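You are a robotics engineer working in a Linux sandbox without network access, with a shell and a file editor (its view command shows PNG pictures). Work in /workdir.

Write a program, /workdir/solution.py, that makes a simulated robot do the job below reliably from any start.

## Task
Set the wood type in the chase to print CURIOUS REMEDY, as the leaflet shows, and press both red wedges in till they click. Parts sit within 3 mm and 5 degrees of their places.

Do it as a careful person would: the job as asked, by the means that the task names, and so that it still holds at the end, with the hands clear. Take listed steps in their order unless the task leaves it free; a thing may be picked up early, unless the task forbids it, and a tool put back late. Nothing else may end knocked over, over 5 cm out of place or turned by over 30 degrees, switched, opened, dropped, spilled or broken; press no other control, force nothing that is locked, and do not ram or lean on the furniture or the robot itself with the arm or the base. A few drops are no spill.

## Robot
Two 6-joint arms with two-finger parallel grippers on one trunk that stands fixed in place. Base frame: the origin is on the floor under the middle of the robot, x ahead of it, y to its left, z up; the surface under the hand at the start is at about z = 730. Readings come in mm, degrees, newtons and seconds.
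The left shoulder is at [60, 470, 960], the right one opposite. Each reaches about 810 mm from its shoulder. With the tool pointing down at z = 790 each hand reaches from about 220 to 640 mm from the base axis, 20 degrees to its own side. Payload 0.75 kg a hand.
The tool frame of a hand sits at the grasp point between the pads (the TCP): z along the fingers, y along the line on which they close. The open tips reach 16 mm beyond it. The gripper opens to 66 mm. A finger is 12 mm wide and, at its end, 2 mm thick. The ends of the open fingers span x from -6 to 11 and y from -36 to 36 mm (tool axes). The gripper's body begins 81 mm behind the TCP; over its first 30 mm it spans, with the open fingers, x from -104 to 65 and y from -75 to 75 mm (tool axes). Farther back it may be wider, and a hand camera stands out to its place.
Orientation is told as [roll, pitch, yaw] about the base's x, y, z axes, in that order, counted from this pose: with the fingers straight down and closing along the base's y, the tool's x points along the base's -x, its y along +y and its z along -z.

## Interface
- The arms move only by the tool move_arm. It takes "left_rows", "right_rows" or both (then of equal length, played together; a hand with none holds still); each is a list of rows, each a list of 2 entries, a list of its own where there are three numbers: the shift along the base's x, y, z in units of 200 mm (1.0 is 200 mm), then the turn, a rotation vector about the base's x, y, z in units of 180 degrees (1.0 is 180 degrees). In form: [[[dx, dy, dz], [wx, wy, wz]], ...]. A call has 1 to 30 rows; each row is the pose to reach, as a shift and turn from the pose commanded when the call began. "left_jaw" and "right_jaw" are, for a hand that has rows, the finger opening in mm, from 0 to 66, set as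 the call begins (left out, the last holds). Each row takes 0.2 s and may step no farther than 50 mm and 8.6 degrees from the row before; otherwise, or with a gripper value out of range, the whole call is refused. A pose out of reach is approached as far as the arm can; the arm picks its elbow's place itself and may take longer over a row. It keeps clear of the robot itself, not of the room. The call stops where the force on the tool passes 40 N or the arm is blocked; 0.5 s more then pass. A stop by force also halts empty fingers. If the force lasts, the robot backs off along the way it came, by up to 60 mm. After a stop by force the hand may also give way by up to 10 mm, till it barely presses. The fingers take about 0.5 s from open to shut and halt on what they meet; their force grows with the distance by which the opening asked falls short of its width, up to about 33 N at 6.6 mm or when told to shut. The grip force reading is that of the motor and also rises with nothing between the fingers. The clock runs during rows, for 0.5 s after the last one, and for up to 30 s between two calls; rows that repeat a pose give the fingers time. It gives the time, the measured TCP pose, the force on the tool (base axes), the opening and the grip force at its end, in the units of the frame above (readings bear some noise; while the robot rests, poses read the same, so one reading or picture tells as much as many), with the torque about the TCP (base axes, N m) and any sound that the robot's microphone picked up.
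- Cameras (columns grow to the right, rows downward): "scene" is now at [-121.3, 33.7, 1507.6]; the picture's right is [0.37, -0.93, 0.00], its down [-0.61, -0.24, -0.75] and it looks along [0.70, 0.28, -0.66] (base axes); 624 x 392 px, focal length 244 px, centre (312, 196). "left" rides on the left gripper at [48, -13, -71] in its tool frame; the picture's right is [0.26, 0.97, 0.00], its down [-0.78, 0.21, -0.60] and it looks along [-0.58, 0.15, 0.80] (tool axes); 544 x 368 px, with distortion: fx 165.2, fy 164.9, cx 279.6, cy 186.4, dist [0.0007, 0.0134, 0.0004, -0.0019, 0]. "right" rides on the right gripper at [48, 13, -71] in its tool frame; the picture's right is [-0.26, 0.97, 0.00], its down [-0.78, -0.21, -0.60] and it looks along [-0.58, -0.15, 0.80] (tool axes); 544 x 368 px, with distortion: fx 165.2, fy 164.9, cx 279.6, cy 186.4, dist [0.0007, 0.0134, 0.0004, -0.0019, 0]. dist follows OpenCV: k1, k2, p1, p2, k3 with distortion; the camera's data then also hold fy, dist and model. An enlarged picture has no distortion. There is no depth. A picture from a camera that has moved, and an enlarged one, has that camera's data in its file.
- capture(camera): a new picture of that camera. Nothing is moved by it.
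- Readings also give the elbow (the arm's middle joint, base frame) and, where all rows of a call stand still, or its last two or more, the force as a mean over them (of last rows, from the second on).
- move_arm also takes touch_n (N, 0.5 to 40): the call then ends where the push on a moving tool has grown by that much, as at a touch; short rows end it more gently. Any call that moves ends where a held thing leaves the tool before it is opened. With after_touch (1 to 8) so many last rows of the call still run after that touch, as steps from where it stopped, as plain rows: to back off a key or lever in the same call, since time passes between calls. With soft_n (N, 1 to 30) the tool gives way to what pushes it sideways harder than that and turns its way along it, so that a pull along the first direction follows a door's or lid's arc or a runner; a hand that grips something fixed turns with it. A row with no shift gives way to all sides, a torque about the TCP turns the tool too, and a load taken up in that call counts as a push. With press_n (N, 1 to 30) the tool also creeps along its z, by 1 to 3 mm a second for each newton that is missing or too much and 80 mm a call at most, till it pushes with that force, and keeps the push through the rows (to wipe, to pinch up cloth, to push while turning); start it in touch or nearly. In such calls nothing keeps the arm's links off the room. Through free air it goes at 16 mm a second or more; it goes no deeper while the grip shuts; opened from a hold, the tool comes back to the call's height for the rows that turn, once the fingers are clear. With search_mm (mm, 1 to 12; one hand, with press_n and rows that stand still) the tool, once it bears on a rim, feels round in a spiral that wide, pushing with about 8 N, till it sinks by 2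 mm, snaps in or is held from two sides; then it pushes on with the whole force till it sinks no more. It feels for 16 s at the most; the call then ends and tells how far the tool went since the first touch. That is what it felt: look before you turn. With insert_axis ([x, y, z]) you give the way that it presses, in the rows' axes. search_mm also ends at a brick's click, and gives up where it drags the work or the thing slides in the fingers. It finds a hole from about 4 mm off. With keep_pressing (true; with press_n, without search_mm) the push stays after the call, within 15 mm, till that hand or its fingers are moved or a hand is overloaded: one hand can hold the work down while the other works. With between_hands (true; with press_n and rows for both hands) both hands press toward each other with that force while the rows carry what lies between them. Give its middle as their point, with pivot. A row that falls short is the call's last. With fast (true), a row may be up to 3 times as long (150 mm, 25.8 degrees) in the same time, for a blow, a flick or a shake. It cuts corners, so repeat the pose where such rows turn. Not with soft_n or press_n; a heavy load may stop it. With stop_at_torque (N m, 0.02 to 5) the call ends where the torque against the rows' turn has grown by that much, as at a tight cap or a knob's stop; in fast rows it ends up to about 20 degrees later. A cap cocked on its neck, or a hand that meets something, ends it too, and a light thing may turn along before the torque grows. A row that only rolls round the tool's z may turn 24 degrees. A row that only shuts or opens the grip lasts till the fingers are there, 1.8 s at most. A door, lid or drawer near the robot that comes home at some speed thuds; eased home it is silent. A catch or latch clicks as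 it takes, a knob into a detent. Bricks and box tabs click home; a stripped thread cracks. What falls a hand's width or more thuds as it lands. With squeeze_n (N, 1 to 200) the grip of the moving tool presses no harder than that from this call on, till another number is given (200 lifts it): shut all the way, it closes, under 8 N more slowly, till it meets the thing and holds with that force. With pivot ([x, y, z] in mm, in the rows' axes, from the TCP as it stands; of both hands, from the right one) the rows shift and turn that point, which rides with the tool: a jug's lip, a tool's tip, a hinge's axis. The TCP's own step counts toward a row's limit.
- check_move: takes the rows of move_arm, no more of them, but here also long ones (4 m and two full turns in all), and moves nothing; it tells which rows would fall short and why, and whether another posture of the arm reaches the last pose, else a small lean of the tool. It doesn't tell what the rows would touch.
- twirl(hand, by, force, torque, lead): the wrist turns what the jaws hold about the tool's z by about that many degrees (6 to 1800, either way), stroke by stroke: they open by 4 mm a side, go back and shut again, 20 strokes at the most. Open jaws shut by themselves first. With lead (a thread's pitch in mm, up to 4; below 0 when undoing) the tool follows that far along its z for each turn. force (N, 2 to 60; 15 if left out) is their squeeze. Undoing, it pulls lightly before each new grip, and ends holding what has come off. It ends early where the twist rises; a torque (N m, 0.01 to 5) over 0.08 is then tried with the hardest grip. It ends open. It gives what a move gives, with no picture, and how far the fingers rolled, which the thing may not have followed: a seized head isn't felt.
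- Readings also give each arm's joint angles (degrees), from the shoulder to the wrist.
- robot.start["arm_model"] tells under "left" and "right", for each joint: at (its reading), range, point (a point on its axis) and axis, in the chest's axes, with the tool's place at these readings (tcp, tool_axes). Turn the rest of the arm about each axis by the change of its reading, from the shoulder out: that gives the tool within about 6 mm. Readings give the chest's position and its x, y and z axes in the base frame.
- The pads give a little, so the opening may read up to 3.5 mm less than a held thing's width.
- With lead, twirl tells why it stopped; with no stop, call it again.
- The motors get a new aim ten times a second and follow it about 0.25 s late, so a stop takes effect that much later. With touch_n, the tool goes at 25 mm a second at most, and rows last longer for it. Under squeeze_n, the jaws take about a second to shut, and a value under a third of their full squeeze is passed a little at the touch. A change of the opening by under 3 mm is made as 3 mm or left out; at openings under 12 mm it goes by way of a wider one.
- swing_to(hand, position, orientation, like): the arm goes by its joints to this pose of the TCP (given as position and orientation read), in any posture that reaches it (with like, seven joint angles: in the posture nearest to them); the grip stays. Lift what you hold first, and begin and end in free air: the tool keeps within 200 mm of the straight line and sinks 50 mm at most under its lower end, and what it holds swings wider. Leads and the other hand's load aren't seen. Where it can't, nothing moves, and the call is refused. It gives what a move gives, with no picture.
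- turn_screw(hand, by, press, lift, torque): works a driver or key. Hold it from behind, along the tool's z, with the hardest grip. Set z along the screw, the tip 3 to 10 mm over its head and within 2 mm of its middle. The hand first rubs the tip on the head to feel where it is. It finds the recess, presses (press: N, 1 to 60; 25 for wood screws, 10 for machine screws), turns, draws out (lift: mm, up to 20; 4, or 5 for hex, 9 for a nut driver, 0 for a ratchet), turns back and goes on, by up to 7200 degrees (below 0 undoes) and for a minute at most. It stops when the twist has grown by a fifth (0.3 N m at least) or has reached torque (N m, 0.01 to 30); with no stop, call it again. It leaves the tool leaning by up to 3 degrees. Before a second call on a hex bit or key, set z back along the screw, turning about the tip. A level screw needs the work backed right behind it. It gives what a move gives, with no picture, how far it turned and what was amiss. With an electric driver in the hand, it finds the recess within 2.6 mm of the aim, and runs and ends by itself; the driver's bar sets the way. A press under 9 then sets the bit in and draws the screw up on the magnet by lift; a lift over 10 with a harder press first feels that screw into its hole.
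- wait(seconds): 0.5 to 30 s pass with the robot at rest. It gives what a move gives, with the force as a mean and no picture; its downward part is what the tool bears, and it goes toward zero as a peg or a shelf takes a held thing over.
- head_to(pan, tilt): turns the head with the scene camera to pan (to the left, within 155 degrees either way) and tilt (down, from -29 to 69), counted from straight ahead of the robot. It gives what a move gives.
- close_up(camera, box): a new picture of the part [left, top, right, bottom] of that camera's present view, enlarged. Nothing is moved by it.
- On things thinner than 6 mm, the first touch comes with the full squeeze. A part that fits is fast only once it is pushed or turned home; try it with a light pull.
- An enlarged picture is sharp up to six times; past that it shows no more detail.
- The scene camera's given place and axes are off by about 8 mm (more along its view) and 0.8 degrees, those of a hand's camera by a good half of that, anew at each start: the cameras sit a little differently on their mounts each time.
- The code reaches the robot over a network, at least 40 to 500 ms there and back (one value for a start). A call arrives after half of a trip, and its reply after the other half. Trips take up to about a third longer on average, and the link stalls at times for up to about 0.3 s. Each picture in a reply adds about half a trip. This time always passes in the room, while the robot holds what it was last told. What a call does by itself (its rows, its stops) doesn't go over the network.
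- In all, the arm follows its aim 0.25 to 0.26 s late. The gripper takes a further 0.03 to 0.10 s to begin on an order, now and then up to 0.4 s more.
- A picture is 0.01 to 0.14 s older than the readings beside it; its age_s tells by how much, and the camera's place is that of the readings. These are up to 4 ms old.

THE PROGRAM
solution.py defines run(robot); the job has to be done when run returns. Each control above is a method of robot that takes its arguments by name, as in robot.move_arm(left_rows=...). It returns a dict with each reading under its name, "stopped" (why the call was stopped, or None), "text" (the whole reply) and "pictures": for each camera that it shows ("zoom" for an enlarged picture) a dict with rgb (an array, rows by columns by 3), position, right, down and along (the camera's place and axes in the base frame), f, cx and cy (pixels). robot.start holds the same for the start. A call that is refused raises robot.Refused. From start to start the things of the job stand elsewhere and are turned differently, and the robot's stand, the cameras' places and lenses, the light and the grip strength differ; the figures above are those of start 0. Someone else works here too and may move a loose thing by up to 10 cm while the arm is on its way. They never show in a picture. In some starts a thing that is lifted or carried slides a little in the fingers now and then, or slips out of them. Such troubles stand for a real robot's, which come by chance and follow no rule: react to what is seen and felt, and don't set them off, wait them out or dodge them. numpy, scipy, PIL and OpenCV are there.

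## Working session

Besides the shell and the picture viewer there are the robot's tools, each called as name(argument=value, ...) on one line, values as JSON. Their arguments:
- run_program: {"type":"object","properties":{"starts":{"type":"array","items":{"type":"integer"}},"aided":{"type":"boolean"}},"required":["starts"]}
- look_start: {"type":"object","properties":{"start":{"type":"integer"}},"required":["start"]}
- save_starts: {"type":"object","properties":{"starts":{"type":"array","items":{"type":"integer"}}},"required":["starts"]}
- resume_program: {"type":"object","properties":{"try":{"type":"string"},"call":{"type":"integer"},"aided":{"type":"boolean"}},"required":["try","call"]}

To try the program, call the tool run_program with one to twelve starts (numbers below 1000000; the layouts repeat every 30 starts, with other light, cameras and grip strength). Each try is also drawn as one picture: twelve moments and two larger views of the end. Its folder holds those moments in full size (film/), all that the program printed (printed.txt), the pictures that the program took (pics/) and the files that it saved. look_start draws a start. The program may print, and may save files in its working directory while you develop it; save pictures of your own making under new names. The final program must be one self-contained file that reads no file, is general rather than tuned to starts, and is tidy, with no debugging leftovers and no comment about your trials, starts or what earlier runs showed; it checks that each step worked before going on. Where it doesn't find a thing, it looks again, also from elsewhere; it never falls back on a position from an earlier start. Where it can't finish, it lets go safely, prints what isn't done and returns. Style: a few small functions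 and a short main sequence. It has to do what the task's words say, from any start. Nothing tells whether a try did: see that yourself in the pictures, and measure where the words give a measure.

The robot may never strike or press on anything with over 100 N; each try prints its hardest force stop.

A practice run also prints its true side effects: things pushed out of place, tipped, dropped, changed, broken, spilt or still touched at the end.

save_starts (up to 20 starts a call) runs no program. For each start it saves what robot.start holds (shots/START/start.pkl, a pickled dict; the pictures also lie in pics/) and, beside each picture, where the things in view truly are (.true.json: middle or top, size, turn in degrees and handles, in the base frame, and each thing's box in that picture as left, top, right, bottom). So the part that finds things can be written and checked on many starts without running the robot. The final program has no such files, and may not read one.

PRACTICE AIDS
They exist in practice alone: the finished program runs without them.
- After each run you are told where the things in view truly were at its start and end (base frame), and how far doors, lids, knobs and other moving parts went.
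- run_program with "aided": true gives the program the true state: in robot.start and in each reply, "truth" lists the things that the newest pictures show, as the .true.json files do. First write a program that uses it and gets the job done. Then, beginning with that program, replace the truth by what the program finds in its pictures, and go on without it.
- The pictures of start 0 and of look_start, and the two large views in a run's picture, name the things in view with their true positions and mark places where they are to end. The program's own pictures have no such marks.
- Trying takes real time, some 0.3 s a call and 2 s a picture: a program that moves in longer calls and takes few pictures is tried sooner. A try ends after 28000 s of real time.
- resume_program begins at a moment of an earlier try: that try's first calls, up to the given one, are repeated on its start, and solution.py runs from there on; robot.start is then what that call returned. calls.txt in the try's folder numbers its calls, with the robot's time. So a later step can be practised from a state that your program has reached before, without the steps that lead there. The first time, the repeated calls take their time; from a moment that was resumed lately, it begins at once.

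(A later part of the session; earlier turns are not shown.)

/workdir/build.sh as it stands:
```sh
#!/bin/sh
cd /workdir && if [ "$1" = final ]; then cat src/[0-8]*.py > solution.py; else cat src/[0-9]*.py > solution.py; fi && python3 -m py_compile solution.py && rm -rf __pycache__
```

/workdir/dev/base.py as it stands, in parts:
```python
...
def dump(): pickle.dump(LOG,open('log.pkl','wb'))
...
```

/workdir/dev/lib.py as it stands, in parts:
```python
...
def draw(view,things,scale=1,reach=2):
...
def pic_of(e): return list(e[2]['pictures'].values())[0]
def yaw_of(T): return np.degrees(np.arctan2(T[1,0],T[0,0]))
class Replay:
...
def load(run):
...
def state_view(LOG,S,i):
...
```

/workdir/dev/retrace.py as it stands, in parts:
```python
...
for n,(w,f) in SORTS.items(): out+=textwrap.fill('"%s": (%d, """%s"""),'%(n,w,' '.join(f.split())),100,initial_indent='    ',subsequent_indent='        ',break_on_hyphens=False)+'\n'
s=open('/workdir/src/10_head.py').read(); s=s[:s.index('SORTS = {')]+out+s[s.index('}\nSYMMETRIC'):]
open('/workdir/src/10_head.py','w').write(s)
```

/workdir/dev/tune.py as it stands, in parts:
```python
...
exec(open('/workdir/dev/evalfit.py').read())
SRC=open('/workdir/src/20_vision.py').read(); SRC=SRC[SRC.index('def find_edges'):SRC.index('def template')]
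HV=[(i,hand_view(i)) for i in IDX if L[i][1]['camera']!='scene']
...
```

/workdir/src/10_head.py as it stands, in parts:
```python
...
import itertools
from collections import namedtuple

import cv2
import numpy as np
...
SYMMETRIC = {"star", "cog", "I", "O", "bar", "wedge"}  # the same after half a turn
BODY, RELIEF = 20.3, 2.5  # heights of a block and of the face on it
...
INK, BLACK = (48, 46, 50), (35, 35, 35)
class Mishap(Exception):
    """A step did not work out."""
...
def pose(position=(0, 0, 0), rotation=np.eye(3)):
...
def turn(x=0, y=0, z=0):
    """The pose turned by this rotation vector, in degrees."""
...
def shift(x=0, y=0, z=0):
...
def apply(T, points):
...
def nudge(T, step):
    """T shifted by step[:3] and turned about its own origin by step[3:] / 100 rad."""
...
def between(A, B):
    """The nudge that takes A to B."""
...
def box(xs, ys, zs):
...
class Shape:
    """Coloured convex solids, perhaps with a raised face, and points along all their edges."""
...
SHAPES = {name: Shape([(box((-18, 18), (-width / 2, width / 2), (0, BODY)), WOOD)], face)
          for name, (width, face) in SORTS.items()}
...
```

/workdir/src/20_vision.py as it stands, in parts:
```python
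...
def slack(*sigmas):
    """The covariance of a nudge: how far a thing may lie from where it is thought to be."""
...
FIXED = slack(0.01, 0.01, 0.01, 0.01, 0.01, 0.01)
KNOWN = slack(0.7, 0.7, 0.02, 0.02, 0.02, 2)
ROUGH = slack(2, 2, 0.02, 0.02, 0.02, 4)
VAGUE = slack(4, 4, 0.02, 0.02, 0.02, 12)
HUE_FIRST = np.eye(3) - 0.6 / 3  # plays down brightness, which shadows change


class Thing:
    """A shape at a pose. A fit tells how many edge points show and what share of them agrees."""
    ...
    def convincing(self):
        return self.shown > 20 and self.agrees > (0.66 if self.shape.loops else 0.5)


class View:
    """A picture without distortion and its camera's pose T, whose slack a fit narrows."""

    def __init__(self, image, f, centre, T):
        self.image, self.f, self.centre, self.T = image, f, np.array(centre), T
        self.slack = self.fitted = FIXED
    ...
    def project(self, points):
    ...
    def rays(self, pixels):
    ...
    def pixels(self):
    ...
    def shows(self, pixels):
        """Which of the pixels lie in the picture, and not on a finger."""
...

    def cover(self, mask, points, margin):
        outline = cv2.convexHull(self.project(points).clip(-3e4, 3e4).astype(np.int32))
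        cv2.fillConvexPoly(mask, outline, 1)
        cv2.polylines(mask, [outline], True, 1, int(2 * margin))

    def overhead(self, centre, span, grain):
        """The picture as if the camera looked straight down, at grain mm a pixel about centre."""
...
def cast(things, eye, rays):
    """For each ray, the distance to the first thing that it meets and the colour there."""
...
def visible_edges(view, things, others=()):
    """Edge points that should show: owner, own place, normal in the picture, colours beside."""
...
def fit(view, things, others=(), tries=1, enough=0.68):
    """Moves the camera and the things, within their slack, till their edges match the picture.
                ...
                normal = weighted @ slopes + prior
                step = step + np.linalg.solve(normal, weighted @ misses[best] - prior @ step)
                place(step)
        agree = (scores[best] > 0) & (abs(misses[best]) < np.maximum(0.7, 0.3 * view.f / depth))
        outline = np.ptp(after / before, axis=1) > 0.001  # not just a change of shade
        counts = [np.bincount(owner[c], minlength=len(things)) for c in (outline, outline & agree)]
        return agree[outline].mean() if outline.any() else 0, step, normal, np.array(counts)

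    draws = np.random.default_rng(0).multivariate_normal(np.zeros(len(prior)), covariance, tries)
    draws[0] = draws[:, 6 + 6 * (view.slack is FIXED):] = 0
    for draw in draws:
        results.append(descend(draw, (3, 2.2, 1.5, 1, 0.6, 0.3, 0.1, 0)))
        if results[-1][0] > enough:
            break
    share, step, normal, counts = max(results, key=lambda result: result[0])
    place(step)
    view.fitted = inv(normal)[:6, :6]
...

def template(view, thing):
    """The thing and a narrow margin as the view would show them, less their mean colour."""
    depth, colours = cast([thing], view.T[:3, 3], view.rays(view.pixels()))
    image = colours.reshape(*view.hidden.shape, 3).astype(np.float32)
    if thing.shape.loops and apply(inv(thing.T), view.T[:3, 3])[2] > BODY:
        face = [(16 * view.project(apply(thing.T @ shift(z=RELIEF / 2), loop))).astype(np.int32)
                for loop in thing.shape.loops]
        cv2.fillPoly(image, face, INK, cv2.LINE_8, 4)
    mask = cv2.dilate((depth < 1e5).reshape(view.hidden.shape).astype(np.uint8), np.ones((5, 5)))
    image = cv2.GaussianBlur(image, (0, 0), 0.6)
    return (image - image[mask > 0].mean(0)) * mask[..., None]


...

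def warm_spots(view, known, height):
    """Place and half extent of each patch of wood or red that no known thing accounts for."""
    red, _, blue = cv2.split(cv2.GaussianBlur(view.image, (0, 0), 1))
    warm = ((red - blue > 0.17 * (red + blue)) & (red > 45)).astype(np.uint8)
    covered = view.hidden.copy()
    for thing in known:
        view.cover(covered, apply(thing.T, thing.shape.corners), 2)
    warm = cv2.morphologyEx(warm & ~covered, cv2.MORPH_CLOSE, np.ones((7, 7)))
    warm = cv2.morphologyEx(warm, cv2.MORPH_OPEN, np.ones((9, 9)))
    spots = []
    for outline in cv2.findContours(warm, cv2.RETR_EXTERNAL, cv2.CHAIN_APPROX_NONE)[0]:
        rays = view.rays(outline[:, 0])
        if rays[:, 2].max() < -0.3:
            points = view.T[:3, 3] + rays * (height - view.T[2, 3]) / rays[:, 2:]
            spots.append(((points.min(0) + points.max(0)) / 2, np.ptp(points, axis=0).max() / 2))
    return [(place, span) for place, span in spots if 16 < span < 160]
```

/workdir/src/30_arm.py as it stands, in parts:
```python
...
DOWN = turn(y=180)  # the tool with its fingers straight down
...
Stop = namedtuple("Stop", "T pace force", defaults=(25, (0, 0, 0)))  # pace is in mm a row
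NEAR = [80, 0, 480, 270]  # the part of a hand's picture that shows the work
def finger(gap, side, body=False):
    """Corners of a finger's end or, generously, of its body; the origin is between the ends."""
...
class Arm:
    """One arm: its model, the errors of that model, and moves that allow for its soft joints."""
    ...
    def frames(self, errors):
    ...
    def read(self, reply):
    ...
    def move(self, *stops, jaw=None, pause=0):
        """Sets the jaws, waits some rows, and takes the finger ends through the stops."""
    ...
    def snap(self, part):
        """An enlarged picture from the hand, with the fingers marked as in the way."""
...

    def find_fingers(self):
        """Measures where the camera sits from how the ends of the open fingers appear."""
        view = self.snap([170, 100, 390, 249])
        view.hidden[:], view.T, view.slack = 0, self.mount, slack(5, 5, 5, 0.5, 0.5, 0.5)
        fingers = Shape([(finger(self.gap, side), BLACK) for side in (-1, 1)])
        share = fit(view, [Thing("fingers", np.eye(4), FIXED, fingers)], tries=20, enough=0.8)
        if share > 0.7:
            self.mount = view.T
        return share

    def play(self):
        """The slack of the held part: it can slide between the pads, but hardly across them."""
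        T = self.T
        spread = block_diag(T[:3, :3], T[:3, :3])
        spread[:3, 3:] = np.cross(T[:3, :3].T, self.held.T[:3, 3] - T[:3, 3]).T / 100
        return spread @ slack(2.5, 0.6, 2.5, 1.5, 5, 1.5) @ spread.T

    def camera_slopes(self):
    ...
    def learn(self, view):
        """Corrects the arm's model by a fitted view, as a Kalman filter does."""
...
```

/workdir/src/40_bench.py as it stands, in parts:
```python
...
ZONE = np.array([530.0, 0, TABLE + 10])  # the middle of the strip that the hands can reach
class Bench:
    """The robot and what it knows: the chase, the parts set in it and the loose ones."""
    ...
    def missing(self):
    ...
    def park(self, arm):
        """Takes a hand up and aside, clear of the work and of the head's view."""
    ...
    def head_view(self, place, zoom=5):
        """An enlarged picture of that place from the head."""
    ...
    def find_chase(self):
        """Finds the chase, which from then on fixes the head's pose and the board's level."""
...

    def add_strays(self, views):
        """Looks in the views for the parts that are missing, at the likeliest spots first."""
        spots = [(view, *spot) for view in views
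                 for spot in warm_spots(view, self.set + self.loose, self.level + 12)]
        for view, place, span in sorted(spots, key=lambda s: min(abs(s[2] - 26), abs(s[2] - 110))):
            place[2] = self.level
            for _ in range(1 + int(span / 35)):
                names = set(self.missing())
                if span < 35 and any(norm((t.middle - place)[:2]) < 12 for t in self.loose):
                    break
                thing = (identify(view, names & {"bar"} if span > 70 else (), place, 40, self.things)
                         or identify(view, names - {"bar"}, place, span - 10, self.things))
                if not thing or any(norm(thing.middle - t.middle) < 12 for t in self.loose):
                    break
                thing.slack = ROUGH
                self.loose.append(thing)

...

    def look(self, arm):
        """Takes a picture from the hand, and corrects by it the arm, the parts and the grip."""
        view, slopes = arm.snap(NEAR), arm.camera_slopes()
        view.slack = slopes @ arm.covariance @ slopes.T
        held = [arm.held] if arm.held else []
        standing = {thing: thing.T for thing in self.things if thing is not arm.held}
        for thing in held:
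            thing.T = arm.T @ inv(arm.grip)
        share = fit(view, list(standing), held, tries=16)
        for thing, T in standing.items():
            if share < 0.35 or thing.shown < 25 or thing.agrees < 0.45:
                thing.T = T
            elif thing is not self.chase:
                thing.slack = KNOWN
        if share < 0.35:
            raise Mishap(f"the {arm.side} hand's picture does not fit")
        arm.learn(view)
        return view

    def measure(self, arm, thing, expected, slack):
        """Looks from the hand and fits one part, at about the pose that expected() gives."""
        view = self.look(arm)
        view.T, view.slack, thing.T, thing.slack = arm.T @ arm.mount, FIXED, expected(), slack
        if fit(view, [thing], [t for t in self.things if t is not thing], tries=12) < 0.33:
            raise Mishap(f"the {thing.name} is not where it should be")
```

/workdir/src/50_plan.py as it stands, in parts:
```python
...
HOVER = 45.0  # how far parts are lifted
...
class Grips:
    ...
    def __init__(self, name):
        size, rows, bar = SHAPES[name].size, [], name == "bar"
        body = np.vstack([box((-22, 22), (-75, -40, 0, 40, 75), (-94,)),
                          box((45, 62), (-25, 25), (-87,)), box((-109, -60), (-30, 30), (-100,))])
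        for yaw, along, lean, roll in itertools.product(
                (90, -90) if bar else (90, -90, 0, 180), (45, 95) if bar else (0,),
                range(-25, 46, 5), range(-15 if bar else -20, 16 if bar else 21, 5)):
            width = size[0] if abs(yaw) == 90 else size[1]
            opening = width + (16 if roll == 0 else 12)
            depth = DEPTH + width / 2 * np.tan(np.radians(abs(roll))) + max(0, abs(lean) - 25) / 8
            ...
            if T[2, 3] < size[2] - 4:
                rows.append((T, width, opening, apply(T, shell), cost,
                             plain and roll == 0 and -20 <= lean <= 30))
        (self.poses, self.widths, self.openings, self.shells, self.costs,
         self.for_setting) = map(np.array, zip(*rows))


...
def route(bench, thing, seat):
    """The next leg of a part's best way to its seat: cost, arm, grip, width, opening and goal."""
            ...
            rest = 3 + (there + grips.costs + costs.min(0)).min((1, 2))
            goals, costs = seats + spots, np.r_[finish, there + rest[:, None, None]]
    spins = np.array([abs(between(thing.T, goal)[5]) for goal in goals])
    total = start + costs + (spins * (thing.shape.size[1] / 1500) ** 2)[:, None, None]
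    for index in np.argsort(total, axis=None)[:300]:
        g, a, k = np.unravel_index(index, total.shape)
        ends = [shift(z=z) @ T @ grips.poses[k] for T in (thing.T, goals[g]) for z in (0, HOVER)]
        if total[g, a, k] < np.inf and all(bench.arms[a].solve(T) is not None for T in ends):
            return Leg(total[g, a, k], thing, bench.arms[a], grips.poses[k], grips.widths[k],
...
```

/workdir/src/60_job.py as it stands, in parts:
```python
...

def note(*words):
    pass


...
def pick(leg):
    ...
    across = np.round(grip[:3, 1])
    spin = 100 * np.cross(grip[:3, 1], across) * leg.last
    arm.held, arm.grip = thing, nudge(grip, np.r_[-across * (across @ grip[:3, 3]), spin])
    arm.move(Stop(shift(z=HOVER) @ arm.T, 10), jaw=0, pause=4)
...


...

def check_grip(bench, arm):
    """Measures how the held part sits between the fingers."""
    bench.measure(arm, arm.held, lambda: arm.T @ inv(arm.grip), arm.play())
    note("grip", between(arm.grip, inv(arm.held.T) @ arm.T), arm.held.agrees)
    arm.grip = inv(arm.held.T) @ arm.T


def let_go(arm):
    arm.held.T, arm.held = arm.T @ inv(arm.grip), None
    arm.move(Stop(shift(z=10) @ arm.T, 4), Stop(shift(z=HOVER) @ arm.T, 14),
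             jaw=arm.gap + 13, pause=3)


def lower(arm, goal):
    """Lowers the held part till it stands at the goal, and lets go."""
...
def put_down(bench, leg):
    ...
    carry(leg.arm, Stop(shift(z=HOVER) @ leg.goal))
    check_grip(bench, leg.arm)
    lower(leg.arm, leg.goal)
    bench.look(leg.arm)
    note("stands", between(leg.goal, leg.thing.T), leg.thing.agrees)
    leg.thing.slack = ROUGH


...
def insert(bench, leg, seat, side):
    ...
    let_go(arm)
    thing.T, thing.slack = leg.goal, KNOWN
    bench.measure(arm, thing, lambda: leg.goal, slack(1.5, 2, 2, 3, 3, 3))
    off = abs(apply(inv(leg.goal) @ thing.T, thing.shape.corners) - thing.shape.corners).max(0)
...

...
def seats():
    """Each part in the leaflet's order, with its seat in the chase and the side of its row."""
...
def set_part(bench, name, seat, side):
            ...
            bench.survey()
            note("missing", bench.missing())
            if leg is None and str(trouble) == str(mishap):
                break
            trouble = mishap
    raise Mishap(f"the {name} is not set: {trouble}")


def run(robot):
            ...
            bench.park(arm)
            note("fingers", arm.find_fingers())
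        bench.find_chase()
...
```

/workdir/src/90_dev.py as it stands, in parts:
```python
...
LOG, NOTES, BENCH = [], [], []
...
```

View /tmp/m.png

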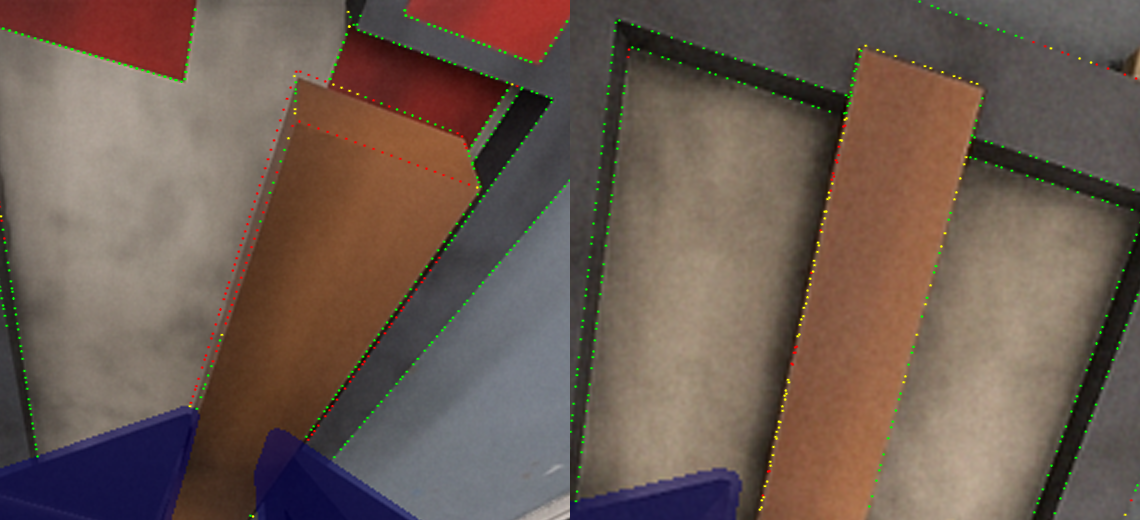

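```bash
cd /workdir && cat > dev/conv.py <<'E'
exec(open('/workdir/dev/lib.py').read())
import os
if not os.path.exists('/tmp/cases.pkl'):
    cases=[]
    for s in (9,10,11,13,14):
        run='runs/021_start%d'%s; LOG,S=load(run); rb=Replay(run)
        finds=[(int(l.split()[0]),l.split()[2]) for l in open(run+'/notes.txt') if ' find ' in l and float(l.split()[-1])>.6]
        seen=set()
        for i,n in finds:
            if (n,S[i][1]) in seen or (n not in ('M','bar') and len(cases)%2 and S[i][1]=='left'): seen.add((n,S[i][1])); continue
            seen.add((n,S[i][1]))
            v,th=state_view(LOG,S,i); a=Arm(rb,S[i][1]); C=a.covariance; a.q,a.errors,a.mount=S[i][3][S[i][1]=='right'][:3]; sl=a.camera_slopes()
            cases.append((s,i,n,v.image.astype('u1'),v.f,v.centre,v.T,v.hidden,[(t.name,t.T) for t in th],sl@C@sl.T))
    pickle.dump(cases,open('/tmp/cases.pkl','wb'))
cases=pickle.load(open('/tmp/cases.pkl','rb'))
rng=np.random.default_rng(1); R=[]; t0=time.time()
for s,i,n,im,f,c,T,hid,th,C in cases:
    for k in range(4):
        v=View(im.astype('f4'),f,c,nudge(T,0.6*rng.multivariate_normal(np.zeros(6),C))); v.hidden=hid; v.slack=C
        things=[Thing(a,b,FIXED if a=='chase' else ROUGH) for a,b in th]
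        sh=fit(v,things,tries=1); R.append((n,norm(between(v.T,T))<5,sh))
from collections import defaultdict
D=defaultdict(list)
for n,ok,sh in R: D[n].append(ok)
print(len(R),'conv %.2f'%np.mean([r[1] for r in R]),{k:round(float(np.mean(v)),2) for k,v in D.items()},'%.2fs'%((time.time()-t0)/len(R)))
print(np.sort([r[2] for r in R if r[1]])[:8],np.sort([r[2] for r in R if not r[1]])[-8:])
E
python3 dev/conv.py
```

```text
92 conv 0.91 {'bar': 0.9, 'R': 0.85, 'E': 0.95, 'M': 0.93, 'star': 1.0} 0.31s
[0.4  0.66 0.66 0.66 0.66 0.72 0.72 0.72] [0.02 0.07 0.12 0.12 0.3  0.33 0.37 0.39]
```

```bash
cd /workdir && python3 - <<'E'
p='src/20_vision.py'; s=open(p).read()
a=s.index('def template('); b=s.index('def warm_spots')
s=s[:a]+'''def hues(image):
    return (np.log(image + 20) @ HUE_FIRST).astype(np.float32)


def likeness(view, thing, image):
    """How well the thing and a margin, as the view would show them, match at places in image."""
    depth, colours = cast([thing], view.T[:3, 3], view.rays(view.pixels()))
    drawn = colours.reshape(*view.hidden.shape, 3).astype(np.float32)
    if thing.shape.loops and apply(inv(thing.T), view.T[:3, 3])[2] > BODY:
        for height in (0.3, 1):
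            face = [16 * view.project(apply(thing.T @ shift(z=height * RELIEF), loop))
                    for loop in thing.shape.loops]
            cv2.fillPoly(drawn, [loop.astype(np.int32) for loop in face], INK, cv2.LINE_8, 4)
    mask = cv2.dilate((depth < 1e5).reshape(view.hidden.shape).astype(np.uint8), np.ones((7, 7)))
    return cv2.matchTemplate(hues(image), hues(cv2.GaussianBlur(drawn, (0, 0), 0.6)),
                             cv2.TM_CCOEFF_NORMED, mask=mask)


def best_guess(view, name, place, span):
    """The score and the pose at which the named thing looks most like the picture near place."""
    shape = SHAPES[name]
    grain, centre = max(1.25, shape.radius / 40), place + (0, 0, shape.size[2] / 2)
    whole = view.overhead(centre, shape.radius + 5 + span, grain)
    frame = view.overhead(centre, shape.radius + 5, grain)
    guesses = []
    for yaw in np.arange(0, 180 if name in SYMMETRIC else 360, 140 * grain / shape.radius):
        T = pose(place) @ turn(z=yaw)
        scores = np.nan_to_num(likeness(frame, Thing(name, T), whole.image), posinf=0)
        _, score, _, spot = cv2.minMaxLoc(scores)
        x, y = grain * (np.array(spot) - len(scores) // 2)
        guesses.append((score, name, shift(x, -y) @ T))
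    return max(guesses, key=lambda guess: guess[0])


def candidates(view, names, place, span, others):
    """Named things that might stand near place, each with a score."""
    guesses = sorted((best_guess(view, name, place, span) for name in names),
                     key=lambda guess: -guess[0])
    for _, name, T in guesses[:3]:
        for flip in (0,) if name in SYMMETRIC else (0, 180):
            thing = Thing(name, T @ turn(z=flip), VAGUE / 4)
            fit(view, [thing], others)
            top = view.overhead(thing.middle, thing.shape.radius + 5, 0.6)
            if thing.convincing:
                yield likeness(top, thing, top.image).item() + thing.agrees / 2, thing


'''+s[b:]
open(p,'w').write(s)
E
cat > dev/ident.py <<'E'
exec(open('/workdir/dev/lib.py').read())
import os
NM={'spacing bar':'bar','star type block':'star','cog type block':'cog'}
def tname(n): return NM.get(n) or n.split()[1].upper()
runs=['runs/020_start%d'%s for s in (3,4,5,6)]+['runs/021_start%d'%s for s in range(7,15)]
runs=runs[int(sys.argv[1])::2]
for run in runs:
    rb=Replay(run); b=Bench(rb); rb.i=[i for i,e in enumerate(rb.LOG) if e[0]=='head_to'][0]-1; b.find_chase()
    views=[b.head_view(ZONE) for _ in range(5)]
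    off=b.chase.T@inv(shift(495.5,189.5,741))
    truth=[(tname(t['name']),apply(off,t['centre']),t['yaw']+90+yaw_of(off)) for t in rb.start['truth'] if 'block' in t['name'] or 'bar' in t['name']]+[('wedge',apply(off,(612,495,751)),0),('wedge',apply(off,(652,-115,751)),0)]
    t0=time.time(); out=[]
    for n,c,yaw in truth:
        v=min(views,key=lambda v:norm(v.project(c)-(312,196)))
        place=np.r_[c[:2]+(3,-2),b.level]
        C=list(candidates(v,{'bar'} if n=='bar' else set(SHAPES)-{'bar','chase'},place,40 if n=='bar' else 15,[b.chase]))
        good=lambda t: t.name==n and norm((t.middle-c)[:2])<7 and abs((yaw_of(t.T)-yaw+(90 if n in SYMMETRIC else 180))%(180 if n in SYMMETRIC else 360)-(90 if n in SYMMETRIC else 180))<10
        g=max([s for s,t in C if good(t)],default=0); w=max([(s,t.name) for s,t in C if not good(t)],default=(0,''))
        out.append((g-w[0],n,g,w))
    out.sort(); print(run,b.chase.agrees.round(2),'%.0fs'%(time.time()-t0),'min good %.2f'%min(o[2] for o in out),['%s %.2f vs %s %.2f'%(n,g,w[1],w[0]) for m,n,g,w in out[:3]],flush=True)
E
(OMP_NUM_THREADS=1 OPENBLAS_NUM_THREADS=1 python3 dev/ident.py 0 > /tmp/i0 2>&1 &  OMP_NUM_THREADS=1 OPENBLAS_NUM_THREADS=1 python3 dev/ident.py 1 > /tmp/i1 2>&1; wait); cat /tmp/i0 /tmp/i1
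```

```text
runs/020_start3 0.87 61s min good 1.12 ['O 1.22 vs D 1.00', 'D 1.28 vs O 1.06', 'R 1.26 vs Y 0.87']
runs/020_start5 0.83 58s min good 1.08 ['D 1.21 vs O 1.01', 'S 1.21 vs S 1.00', 'O 1.19 vs C 0.94']
runs/021_start7 0.88 58s min good 1.14 ['D 1.26 vs O 1.04', 'O 1.23 vs C 0.97', 'R 1.24 vs U 0.87']
runs/021_start9 0.83 58s min good 1.06 ['D 1.23 vs O 1.00', 'O 1.20 vs C 0.96', 'R 1.20 vs Y 0.86']
runs/021_start11 0.84 58s min good 1.05 ['D 1.25 vs U 1.04', 'S 1.23 vs S 1.01', 'O 1.20 vs C 0.94']
runs/021_start13 0.84 58s min good 1.15 ['D 1.26 vs O 1.03', 'O 1.22 vs D 0.98', 'R 1.25 vs Y 0.91']
runs/020_start4 0.84 58s min good 1.13 ['D 1.25 vs O 1.06', 'O 1.21 vs C 0.96', 'R 1.22 vs Y 0.90']
runs/020_start6 0.83 58s min good 1.13 ['S 1.23 vs S 1.02', 'D 1.29 vs O 1.06', 'O 1.24 vs C 0.97']
runs/021_start8 0.82 57s min good 1.16 ['S 1.22 vs S 0.98', 'O 1.22 vs C 0.97', 'D 1.26 vs U 1.00']
runs/021_start10 0.87 58s min good 1.14 ['D 1.27 vs O 1.03', 'S 1.27 vs S 1.02', 'O 1.23 vs D 0.92']
runs/021_start12 0.82 58s min good 1.14 ['D 1.17 vs O 0.91', 'S 1.25 vs S 0.99', 'R 1.19 vs Y 0.82']
runs/021_start14 0.84 58s min good 1.09 ['S 1.20 vs S 0.98', 'D 1.23 vs O 0.99', 'O 1.20 vs C 0.93']
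```

```bash
cd /workdir && python3 - <<'E'
p='src/20_vision.py'; s=open(p).read()
s=s.replace('''    draws = np.random.default_rng(0).multivariate_normal(np.zeros(len(prior)), covariance, tries)''','''    draws = DICE.multivariate_normal(np.zeros(len(prior)), covariance, tries)''')
s=s.replace('''which shadows change
''','''which shadows change
DICE = np.random.default_rng(0)
''')
s=s.replace('''    def cover(self, mask''','''    def frames(self, place, span):
        return self.shows(self.project(place + box(*[(-span, span)] * 2, (0, 25)))).all()

    def cover(self, mask''')
s=s.replace('''        return self.shown > 20 and self.agrees > (0.66 if self.shape.loops else 0.5)
''','''        return self.shown > 20 and self.agrees > (0.66 if self.shape.loops else 0.5)

    def is_at(self, T, within):
        """Whether all corners lie within so many mm, along x, y and z, of where T puts them."""
        corners = self.shape.corners
        return any((abs(apply(inv(T @ turn(z=flip)) @ self.T, corners) - corners) < within).all()
                   for flip in ((0, 180) if self.name in SYMMETRIC else (0,)))
''')
open(p,'w').write(s)

p='src/30_arm.py'; s=open(p).read()
a=s.index('    def find_fingers'); b=s.index('    def play')
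s=s[:a]+'''    def find_fingers(self):
        """Measures where the camera sits from the outline of the open fingers."""
        for spin in (20, -40, 60, -20):
            view = self.snap([170, 100, 390, 249])
            view.image = np.maximum(view.image, 0.4 * np.percentile(view.image, 75), dtype="f4")
            view.hidden[:], view.T, view.slack = 0, self.mount, slack(6, 6, 8, 0.5, 0.5, 0.5)
            fingers = Shape([(finger(self.gap, side), BLACK) for side in (-1, 1)])
            if fit(view, [Thing("fingers", np.eye(4), FIXED, fingers)], (), 40, 0.85) > 0.75:
                self.mount = view.T
                return
            self.move(Stop(self.T @ turn(z=spin)))
        raise Mishap(f"the {self.side} hand's camera does not show its fingers")

'''+s[b:]
open(p,'w').write(s)

p='src/40_bench.py'; s=open(p).read()
a=s.index('    def add_strays'); b=s.index('    def look')
s=s[:a]+'''    def view_on(self, views, place, span):
        """One of the views that shows all within span of the place, else a new one."""
        for view in views:
            if view.frames(place, span):
                return view
        views.append(self.head_view(place))
        return views[-1]

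    def add_strays(self, views):
        """Adds the missing parts that the views show, the surest first. Tells if there were any."""
        spots, found, count = [], [], len(self.loose)
        for view in views:
            spots += warm_spots(view, self.set + self.loose, self.level + 12)
        spots.sort(key=lambda spot: -spot[1])
        for k, (place, span) in enumerate(spots):
            if not any(norm(place - other) + span < wide + 6 for other, wide in spots[:k]):
                place, names = np.r_[place[:2], self.level], set(self.missing())
                view = self.view_on(views, place, min(span + 10, 60))
                found += candidates(view, names - {"bar"}, place, span - 10, self.things)
                if span > 70:
                    found += candidates(view, names & {"bar"}, place, 50, self.things)
        for _, thing in sorted(found, key=lambda pair: -pair[0]):
            if thing.name in self.missing() and all(norm(thing.middle - other.middle) > 12
                                                    for other in self.things):
                thing.slack = ROUGH
                self.loose.append(thing)
        return len(self.loose) > count

    def survey(self):
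        """Checks with the head camera that the loose parts are in place, and finds the others."""
        for arm in self.arms:
            self.park(arm)
        views = [self.head_view(ZONE + (0, y, 0)) for y in range(-480, 481, 240)]
        for thing in list(self.loose):
            trial = Thing(thing.name, thing.T, ROUGH)
            fit(self.view_on(views, thing.T[:3, 3], thing.shape.radius), [trial],
                [other for other in self.things if other is not thing])
            if not trial.convincing:
                self.loose.remove(thing)
            elif not trial.is_at(thing.T, 3):
                thing.T, thing.slack = trial.T, ROUGH
        for rows in ((), (-180, 220)):
            if self.missing():
                views += [self.head_view(ZONE + (x, y, 0))
                          for x in rows for y in range(-480, 721, 300)]
            while self.missing() and self.add_strays(views):
                pass
        if self.outline is None:
            corners = np.vstack([apply(thing.T, thing.shape.corners) for thing in self.things])
            self.outline = ConvexHull(corners[:, :2]).equations

'''+s[b:]
a=s.index('    def look')
s=s[:a]+'''    def look(self, arm):
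        """Takes a picture from the hand, and corrects by it the arm and the standing parts."""
        view, slopes = arm.snap(NEAR), arm.camera_slopes()
        view.slack = slopes @ arm.covariance @ slopes.T
        held = [arm.held] if arm.held else []
        standing = {thing: thing.T for thing in self.things if thing is not arm.held}
        for thing in held:
            thing.T = arm.T @ inv(arm.grip)
        if held and len(visible_edges(view, list(standing), held)[0]) < 80:
            return view
        share = fit(view, list(standing), held, tries=16)
        for thing, T in standing.items():
            if share < 0.35 or thing.shown < 25 or thing.agrees < 0.45:
                thing.T = T
            elif thing is not self.chase:
                thing.slack = KNOWN
        if share < 0.35:
            raise Mishap(f"the {arm.side} hand's picture does not fit")
        arm.learn(view)
        return view

    def measure(self, arm, view, thing, spread):
        """Fits one part in the hand's view, more widely if need be. Tells whether it was found."""
        view.T, view.slack, expected = arm.T @ arm.mount, FIXED, thing.T
        others = [other for other in self.things if other is not thing]
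        for widening, needed in ((1, 0.55 if thing.shape.loops else 0.33), (9, 0.55)):
            trial = Thing(thing.name, expected, widening * spread)
            if fit(view, [trial], others, tries=14) > needed:
                thing.T, thing.agrees = trial.T, trial.agrees
                return True
        return False


'''
open(p,'w').write(s)

p='src/50_plan.py'; s=open(p).read()
s=s.replace('''        size, rows, bar = SHAPES[name].size, [], name == "bar"''','''        size, rows, bar = SHAPES[name].size, {}, name == "bar"''')
s=s.replace('''                rows.append((T, width, opening, apply(T, shell), cost,
                             plain and roll == 0 and -20 <= lean <= 30))
        (self.poses, self.widths, self.openings, self.shells, self.costs,
         self.for_setting) = map(np.array, zip(*rows))
''','''                rows[yaw, along, lean, roll] = (T, width, opening, apply(T, shell), cost,
                                                plain and roll == 0 and -20 <= lean <= 30)
        keys = [key for key in rows if (*key[:3], 0) in rows]
        (self.poses, self.widths, self.openings, self.shells, self.costs,
         self.for_setting) = map(np.array, zip(*[rows[key] for key in keys]))
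        # Once it is lifted, the pads square a part up: then it is held without the roll.
        self.squared = [keys.index((*key[:3], 0)) for key in keys]
''')
s=s.replace('''            goals, costs = seats + spots, np.r_[finish, there + rest[:, None, None]]
    spins = np.array([abs(between(thing.T, goal)[5]) for goal in goals])
    total = start + costs + (spins * (thing.shape.size[1] / 1500) ** 2)[:, None, None]
''','''            goals = seats + spots
            costs = np.r_[finish, there[..., grips.squared] + rest[:, None, None]]
    ways = np.array([between(thing.T, goal) for goal in goals])
    toil = norm(ways[:, :3], axis=1) / 300 + abs(ways[:, 5]) * (thing.shape.size[1] / 1500) ** 2
    total = start + costs + toil[:, None, None]
''')
s=s.replace('''        ends = [shift(z=z) @ T @ grips.poses[k] for T in (thing.T, goals[g]) for z in (0, HOVER)]
''','''        ends = [shift(z=z) @ T for z in (0, HOVER)
                for T in (thing.T @ grips.poses[k], goals[g] @ grips.poses[grips.squared[k]])]
''')
open(p,'w').write(s)

p='src/60_job.py'; s=open(p).read()
s=s.replace(" * leg.last\n","\n")
a=s.index('def check_grip'); b=s.index('def let_go')
s=s[:a]+'''def check_grip(bench, arm):
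    """Measures how the held part sits between the fingers."""
    view, thing = bench.look(arm), arm.held
    thing.T = arm.T @ inv(arm.grip)
    if not bench.measure(arm, view, thing, arm.play()) and thing.name != "bar":
        raise Mishap(f"the {thing.name} sits askew in the fingers")
    note("grip", between(arm.grip, inv(thing.T) @ arm.T), thing.agrees)
    arm.grip = inv(thing.T) @ arm.T


'''+s[b:]
s=s.replace('''    check_grip(bench, leg.arm)
    lower(''','''    bench.look(leg.arm)
    lower(''')
a=s.index('    bench.measure(arm, thing, lambda: leg.goal'); b=s.index('    thing.T, thing.slack = leg.goal, KNOWN\n    bench.loose.remove')
s=s[:a]+'''    seen = bench.measure(arm, bench.look(arm), thing, slack(1.5, 2, 2, 3, 3, 3))
    note("left", between(leg.goal, thing.T), thing.agrees, seen)
    if not (seen and thing.is_at(seat, SEATED)):
        raise Mishap(f"the {thing.name} does not sit in its place")
'''+s[b:]
s=s.replace('''def note(*words):''','''SEATED = (3, 6, 3.5)  # how far a part's corners may seem to lie from its seat


def note(*words):''')
s=s.replace('''            note("fingers", arm.find_fingers())''','''            arm.find_fingers()''')
s=s.replace('''            if leg is None and str(trouble) == str(mishap):
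                break
            trouble = mishap
''','''            if leg is None and str(trouble) == str(mishap):
                break
            trouble = mishap
''')
open(p,'w').write(s)
E
./build.sh; cat > /tmp/t2.py <<'E'
exec(open('/workdir/dev/lib.py').read())
_fit=fit
def fit(*a):
    global SH
    SH=_fit(*a); return SH
for run in ['runs/020_start%d'%s for s in (3,4,5,6)]+['runs/021_start%d'%s for s in range(7,15)]:
    rb=Replay(run); o=[]
    for side,i in zip(('left','right'),[i for i,e in enumerate(rb.LOG) if e[0]=='close_up']):
        a=Arm(rb,side); rb.i=i-1; a.read(rb.LOG[i-1][2]); m0=a.mount; t0=time.time()
        try: a.find_fingers()
        except EOFError: pass
        d=inv(m0)@a.mount; o.append('%.2f %s %.1fs'%(SH,d[:3,3].round(1),time.time()-t0))
    print(run,o)
E
python3 /tmp/t2.py
```

```text
runs/020_start3 ['0.83 [-1.   0.  -3.5] 1.8s', '0.77 [-0.4  0.1 10.2] 1.8s']
runs/020_start4 ['0.86 [ 3.9 -2.5  1.2] 0.1s', '0.86 [ 1.  -1.1 -0.1] 0.1s']
runs/020_start5 ['0.87 [ 4.4 -3.  -4.1] 0.1s', '0.77 [-1.8  1.   0.5] 1.7s']
runs/020_start6 ['0.71 [ 0.  0. -0.] 1.6s', '0.80 [ 4.3 -3.2  2. ] 1.6s']
runs/021_start7 ['0.89 [ -1.3   2.3 -13.4] 0.2s', '0.88 [-2.  -3.  -0.9] 0.1s']
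runs/021_start8 ['0.07 [ 0. -0.  0.] 3.4s', '0.68 [-0.  0. -0.] 1.7s']
runs/021_start9 ['0.77 [-2.8 -1.8 -5.6] 1.7s', '0.94 [ 0.8 -4.9 -7.4] 0.1s']
runs/021_start10 ['0.90 [-2.8 -2.2  3.1] 0.1s', '0.94 [ 1.4 -1.9 -5.9] 0.1s']
runs/021_start11 ['0.77 [1.6 3.5 1.8] 1.7s', '0.85 [-4.2  0.3 -0.1] 0.1s']
runs/021_start12 ['0.79 [ 2.4 -1.7 -2.5] 1.7s', '0.84 [-0.4 -0.3 -3.5] 1.6s']
runs/021_start13 ['0.90 [ 1.  -5.3 -7.7] 0.1s', '0.75 [-0. -0.  0.] 1.7s']
runs/021_start14 ['0.80 [ 0.9 -0.5 -6.3] 1.7s', '0.87 [ 0.7  0.3 -6. ] 0.0s']
```

```bash
cd /workdir && sed -i '/view.image = np.maximum(view.image, 0.4/d' src/30_arm.py && python3 /tmp/t2.py
```

```text
runs/020_start3 ['0.92 [-1.  -0.  -3.4] 0.1s', '0.98 [-0.2 -0.2 10.6] 0.1s']
runs/020_start4 ['0.94 [ 3.8 -2.5  1.4] 0.1s', '0.97 [ 1.  -1.3  0.2] 0.1s']
runs/020_start5 ['0.96 [ 4.3 -3.1 -3.7] 0.1s', '0.90 [-1.8  1.   0.6] 0.1s']
runs/020_start6 ['0.95 [ 3.1 -2.5 -7.3] 0.1s', '0.93 [ 4.3 -3.2  2.1] 0.1s']
runs/021_start7 ['0.96 [ -1.4   2.3 -13.1] 0.1s', '0.93 [-2.  -3.1 -0.8] 0.1s']
runs/021_start8 ['0.11 [ 0. -0.  0.] 3.4s', '0.93 [-3.2  6.5  1.2] 0.0s']
runs/021_start9 ['0.91 [-3.  -1.6 -5.6] 0.0s', '0.99 [ 0.8 -4.9 -7.3] 0.0s']
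runs/021_start10 ['0.95 [-2.9 -2.3  3.3] 0.0s', '0.97 [ 1.4 -1.9 -5.7] 0.0s']
runs/021_start11 ['0.93 [1.6 3.4 2.1] 0.1s', '0.94 [-4.1  0.3  0.1] 0.0s']
runs/021_start12 ['0.97 [ 2.4 -1.7 -2.3] 0.1s', '0.89 [-0.3 -0.3 -3.4] 0.1s']
runs/021_start13 ['0.94 [ 1.  -5.2 -7.6] 0.1s', '0.86 [-0.6  0.5  0.8] 0.1s']
runs/021_start14 ['0.95 [ 0.9 -0.7 -6. ] 0.0s', '0.94 [ 0.7  0.3 -5.9] 0.0s']
```

```bash
cd /workdir && cat > /tmp/t6.py <<'E'
exec(open('/workdir/dev/lib.py').read())
ims=[]
rb=Replay('runs/021_start8'); a=Arm(rb,'left'); rb.i=3; a.read(rb.LOG[3][2]); m0=a.mount
view=a.snap([0,0,1,1]); view.hidden[:], view.slack = 0, slack(6, 6, 8, 0.5, 0.5, 0.5)
fingers = [Thing("fingers", np.eye(4), FIXED,Shape([(finger(a.gap, side), BLACK) for side in (-1, 1)]))]
R=[]
for k in range(40):
    view.T=m0; sh=fit(view,fingers,tries=10,enough=.85); R.append((round(sh,2),*(inv(m0)@view.T)[:3,3].round(),view.T))
R.sort(key=lambda r:-r[0]); print([tuple(map(float,r[:4])) for r in R[:8]])
view.T=R[0][4]; cv2.imwrite('/tmp/m.png',draw(view,fingers,2)); print(view.image[130,100],view.image[170,135],view.image[170,175],view.image[200,20])
E
python3 /tmp/t6.py
```

```text
[(0.6, -3.0, -5.0, -7.0), (0.6, -3.0, -5.0, -7.0), (0.6, -3.0, -5.0, -7.0), (0.6, -3.0, -5.0, -7.0), (0.6, -3.0, -5.0, -7.0), (0.6, -3.0, -5.0, -7.0), (0.6, -3.0, -5.0, -7.0), (0.6, -3.0, -5.0, -7.0)]
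[86. 89. 91.] [50. 47. 45.] [114. 119. 123.] [28. 27. 26.]
```

View /tmp/m.png

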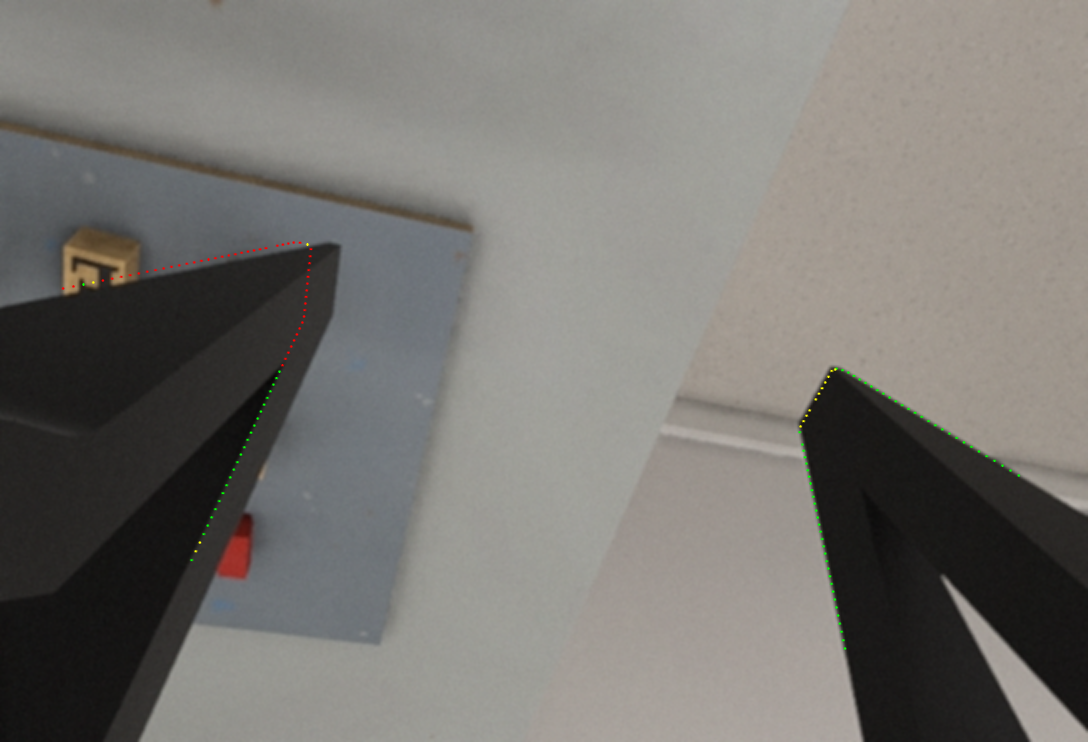

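```bash
cd /workdir && python3 - <<'E'
p='src/30_arm.py'; s=open(p).read()
s=s.replace('''            view.hidden[:], view.T, view.slack = 0, self.mount, slack(6, 6, 8, 0.5, 0.5, 0.5)
''','''            dark = 0.33 * np.percentile(view.image, 75)
            view.image = (BLACK + 2 * np.maximum(view.image - dark, 0)).astype(np.float32)
            view.hidden[:], view.T, view.slack = 0, self.mount, slack(8, 8, 10, 0.5, 0.5, 0.5)
''')
open(p,'w').write(s)
E
python3 /tmp/t2.py
```

```text
runs/020_start3 ['0.93 [-1.   0.1 -3.4] 0.1s', '0.99 [-0.2 -0.1 10.5] 0.1s']
runs/020_start4 ['0.92 [ 3.7 -2.5  1.3] 0.1s', '0.97 [ 0.9 -1.3  0.1] 0.1s']
runs/020_start5 ['0.96 [ 4.3 -3.  -3.8] 0.1s', '0.89 [-1.8  1.1  0.4] 0.1s']
runs/020_start6 ['0.93 [ 3.1 -2.4 -7.4] 0.1s', '0.95 [ 4.3 -3.1  2. ] 0.1s']
runs/021_start7 ['0.96 [ -1.4   2.4 -13.2] 0.1s', '0.92 [-2.  -3.  -0.9] 0.1s']
runs/021_start8 ['0.95 [ -5.2  -3.7 -13.1] 0.1s', '0.87 [-3.3  6.6  1.1] 0.1s']
runs/021_start9 ['0.93 [-3.1 -1.6 -5.7] 0.1s', '0.99 [ 0.8 -4.8 -7.3] 0.1s']
runs/021_start10 ['0.94 [-3.  -2.3  3.2] 0.1s', '0.97 [ 1.4 -1.9 -5.8] 0.1s']
runs/021_start11 ['0.82 [1.6 3.4 2. ] 1.8s', '0.96 [-4.   0.4  0.1] 0.1s']
runs/021_start12 ['0.99 [ 2.4 -1.6 -2.4] 0.1s', '0.90 [-0.2 -0.3 -3.5] 0.1s']
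runs/021_start13 ['0.97 [ 1.  -5.2 -7.7] 0.1s', '0.87 [-0.5  0.6  0.8] 0.1s']
runs/021_start14 ['0.95 [ 0.8 -0.7 -6.1] 0.1s', '0.94 [ 0.7  0.3 -5.9] 0.1s']
```

```bash
cd /workdir && cat >> dev/lib.py <<'E'
def bench_at(run,i):
    rb=Replay(run); b=Bench(rb); st=[s for s in rb.STATES if s[0]<=i]; _,_,things,arms=st[-1]
    b.chase=Thing('chase',things[0][1],FIXED); b.set=[Thing(n,T) for n,T,_,_,s in things[1:] if s]; b.loose=[Thing(n,T) for n,T,_,_,s in things[1:] if not s]
    for a,x in zip(b.arms,arms): a.q,a.errors,a.mount,a.gap=x[:4]
    c=np.vstack([apply(T,SHAPES[n].corners) for n,T,*_ in st[0][2]]); b.outline=ConvexHull(c[:,:2]).equations
    return rb,b
E
cat > /tmp/t7.py <<'E'
exec(open('/workdir/dev/lib.py').read())
for s in (12,14):
    rb=Replay('runs/021_start%d'%s); b=Bench(rb); rb.i=8; b.find_chase()
    for a in b.arms: a.parked=True
    t0=time.time(); b.survey(); print(s,b.missing(),rb.i,time.time()-t0,[(t.name,*t.T[:2,3].round().astype(int).tolist()) for t in b.loose if t.name in 'CD'])
    if s==12: rb.i=21; t0=time.time(); b.survey(); print(b.missing(),rb.i,time.time()-t0,b.loose[-1].T[:3,3])
todo=list(seats())
for s in (11,13,14):
    rb,b=bench_at('runs/021_start%d'%s,162 if s==11 else 184)
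    for name,seat,side in (todo[11],todo[-1]):
        t=min([t for t in b.loose if t.name==name],key=lambda t:t.T[1,3])
        for k in range(3):
            t0=time.time(); leg=route(b,t,b.chase.T@seat)
            print(s,name,leg.arm.side,'%.1f'%leg.cost,t.T[:2,3],leg.goal[:2,3],round(yaw_of(leg.goal)),'y',leg.grip[:3,1],'z',leg.grip[:3,2],'%.0fs'%(time.time()-t0))
            t.T=leg.goal
            if leg.last: break
E
python3 /tmp/t7.py
```

```text
Traceback (most recent call last):
  File "/tmp/t7.py", line 5, in <module>
    t0=time.time(); b.survey(); print(s,b.missing(),rb.i,time.time()-t0,[(t.name,*t.T[:2,3].round().astype(int).tolist()) for t in b.loose if t.name in 'CD'])
                    ~~~~~~~~^^
  File "/workdir/src/40_bench.py", line 106, in survey
    while self.missing() and self.add_strays(views):
                             ~~~~~~~~~~~~~~~^^^^^^^
  File "/workdir/src/40_bench.py", line 78, in add_strays
    view = self.view_on(views, place, min(span + 10, 60))
  File "/workdir/src/40_bench.py", line 66, in view_on
    views.append(self.head_view(place))
                 ~~~~~~~~~~~~~~^^^^^^^
  File "/workdir/src/40_bench.py", line 42, in head_view
    view = view_of(self.robot.close_up(camera="scene", box=part.tolist())["pictures"]["zoom"])
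                   ~~~~~~~~~~~~~~~~~~~^^^^^^^^^^^^^^^^^^^^^^^^^^^^^^^^^^^
  File "<string>", line 24, in f
EOFError: (17, 'close_up')
```

```bash
cd /workdir && cat >> dev/lib.py <<'E'
class FakeHead:
    """Serves head close-ups from a mosaic of the logged ones that follow call i."""
    def __init__(s,LOG,i):
        s.full=[pic_of(e) for e in LOG if e[0]=='capture'][0]; s.n=0
        s.big=cv2.resize(s.full['rgb'],None,fx=5,fy=5,interpolation=cv2.INTER_CUBIC)
        while not(LOG[i][0]=='close_up' and LOG[i][1]['camera']=='scene'): i+=1
        while i<len(LOG) and LOG[i][0]=='close_up':
            p=pic_of(LOG[i]); k=5*s.full['f']/p['f']
            M=np.array([[k,0,5*s.full['cx']-.5-k*(p['cx']-.5)],[0,k,5*s.full['cy']-.5-k*(p['cy']-.5)]])
            cv2.warpAffine(p['rgb'],M,s.big.shape[1::-1],s.big,cv2.INTER_CUBIC,cv2.BORDER_TRANSPARENT); i+=1
    def close_up(s,camera,box):
        s.n+=1; l,t,r,b=[5*x for x in box]; p=dict(s.full); p.pop('dist',None)
        p.update(rgb=s.big[t:b,l:r].copy(),f=5*p['f'],cx=5*p['cx']-l,cy=5*p['cy']-t); return {'pictures':{'zoom':p}}
def with_head(b,rb,i):
    chase=b.chase; rb.i=[k for k,e in enumerate(rb.LOG) if e[0]=='head_to'][0]-1; b.robot=rb; b.find_chase()
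    b.robot=FakeHead(rb.LOG,i or rb.i+1)
    for a in b.arms: a.parked=True
E
python3 - <<'E'
s=open('/tmp/t7.py').read()
s=s.replace("""rb.i=8; b.find_chase()
    for a in b.arms: a.parked=True""","with_head(b,rb,0)").replace("rb.i=21;","with_head(b,rb,21);").replace("rb.i,","b.robot.n,")
open('/tmp/t7.py','w').write(s)
E
python3 /tmp/t7.py
```

```text
12 [] 6 93.34607434272766 [('C', 534, 15), ('D', 455, 496)]
[] 8 1.8758347034454346 [683.43 159.14 741.76]
14 [] 6 115.23142313957214 [('C', 510, 14), ('D', 429, 495)]
11 M left 14.0 [613.29   2.1 ] [460.   0.] 0 y [ 0.    0.97 -0.26] z [ 0.71 -0.18 -0.68] 1s
11 M left 0.6 [460.   0.] [474.58 140.44] -1 y [1. 0. 0.] z [ 0.   -0.17 -0.98] 0s
11 wedge right 8.5 [ 656.84 -128.78] [460.  25.] 45 y [0.   1.   0.09] z [ 0.64  0.07 -0.76] 1s
11 wedge left 0.9 [460.  25.] [476.09 273.63] -1 y [1. 0. 0.] z [ 0.   -0.09 -1.  ] 0s
13 M left 11.4 [620.25   6.04] [480.  25.] 0 y [ 0.    0.98 -0.17] z [ 0.71 -0.12 -0.7 ] 1s
13 M left 0.4 [480.  25.] [481.99 143.87] -1 y [1. 0. 0.] z [ 0.   -0.09 -1.  ] 0s
13 wedge right 7.8 [ 664.81 -124.68] [480.  25.] 45 y [0.   1.   0.09] z [ 0.57  0.07 -0.82] 1s
13 wedge left 0.9 [480.  25.] [483.31 277.06] -1 y [1. 0. 0.] z [ 0.   -0.09 -1.  ] 0s
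14 M left 14.5 [588.55  14.35] [420.  25.] 0 y [ 0.    0.97 -0.26] z [ 0.71 -0.18 -0.68] 1s
14 M left 0.5 [420.  25.] [447.4  150.34] 0 y [1. 0. 0.] z [ 0.   -0.09 -1.  ] 0s
14 wedge right 7.4 [ 634.87 -115.73] [440.  25.] 45 y [0.   1.   0.09] z [ 0.57  0.07 -0.82] 1s
14 wedge left 0.9 [440.  25.] [446.49 283.54] 0 y [1. 0. 0.] z [ 0.   -0.09 -1.  ] 0s
```

```bash
cd /workdir && python3 - <<'E'
p='src/40_bench.py'; s=open(p).read()
s=s.replace('''    def measure(self''','''    def calibrate(self, arm):
        """Looks at the parts near the arm from a safe height, to learn most of its errors."""
        for thing in sorted(self.loose, key=lambda thing: norm(thing.middle - arm.points[1]))[:3]:
            x, y, _ = thing.middle - arm.points[1]
            above = pose(thing.middle + (0, 0, 75)) @ turn(z=np.degrees(np.arctan2(y, x)))
            with suppress(Mishap):
                arm.move(Stop(above @ turn(y=-10) @ DOWN, 35))
                self.look(arm)
                break
        self.park(arm)

    def measure(self''')
open(p,'w').write(s)
p='src/10_head.py'; s=open(p).read()
s=s.replace("from collections import namedtuple\n","from collections import namedtuple\nfrom contextlib import suppress\n")
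open(p,'w').write(s)
p='src/60_job.py'; s=open(p).read()
s=s.replace('''        note("missing", bench.missing())
        for name''','''        note("missing", bench.missing())
        for arm in reversed(bench.arms):
            bench.calibrate(arm)
            note("calibrated", arm.errors)
        for name''')
open(p,'w').write(s)
E
./build.sh
```

```text
(no output)
```

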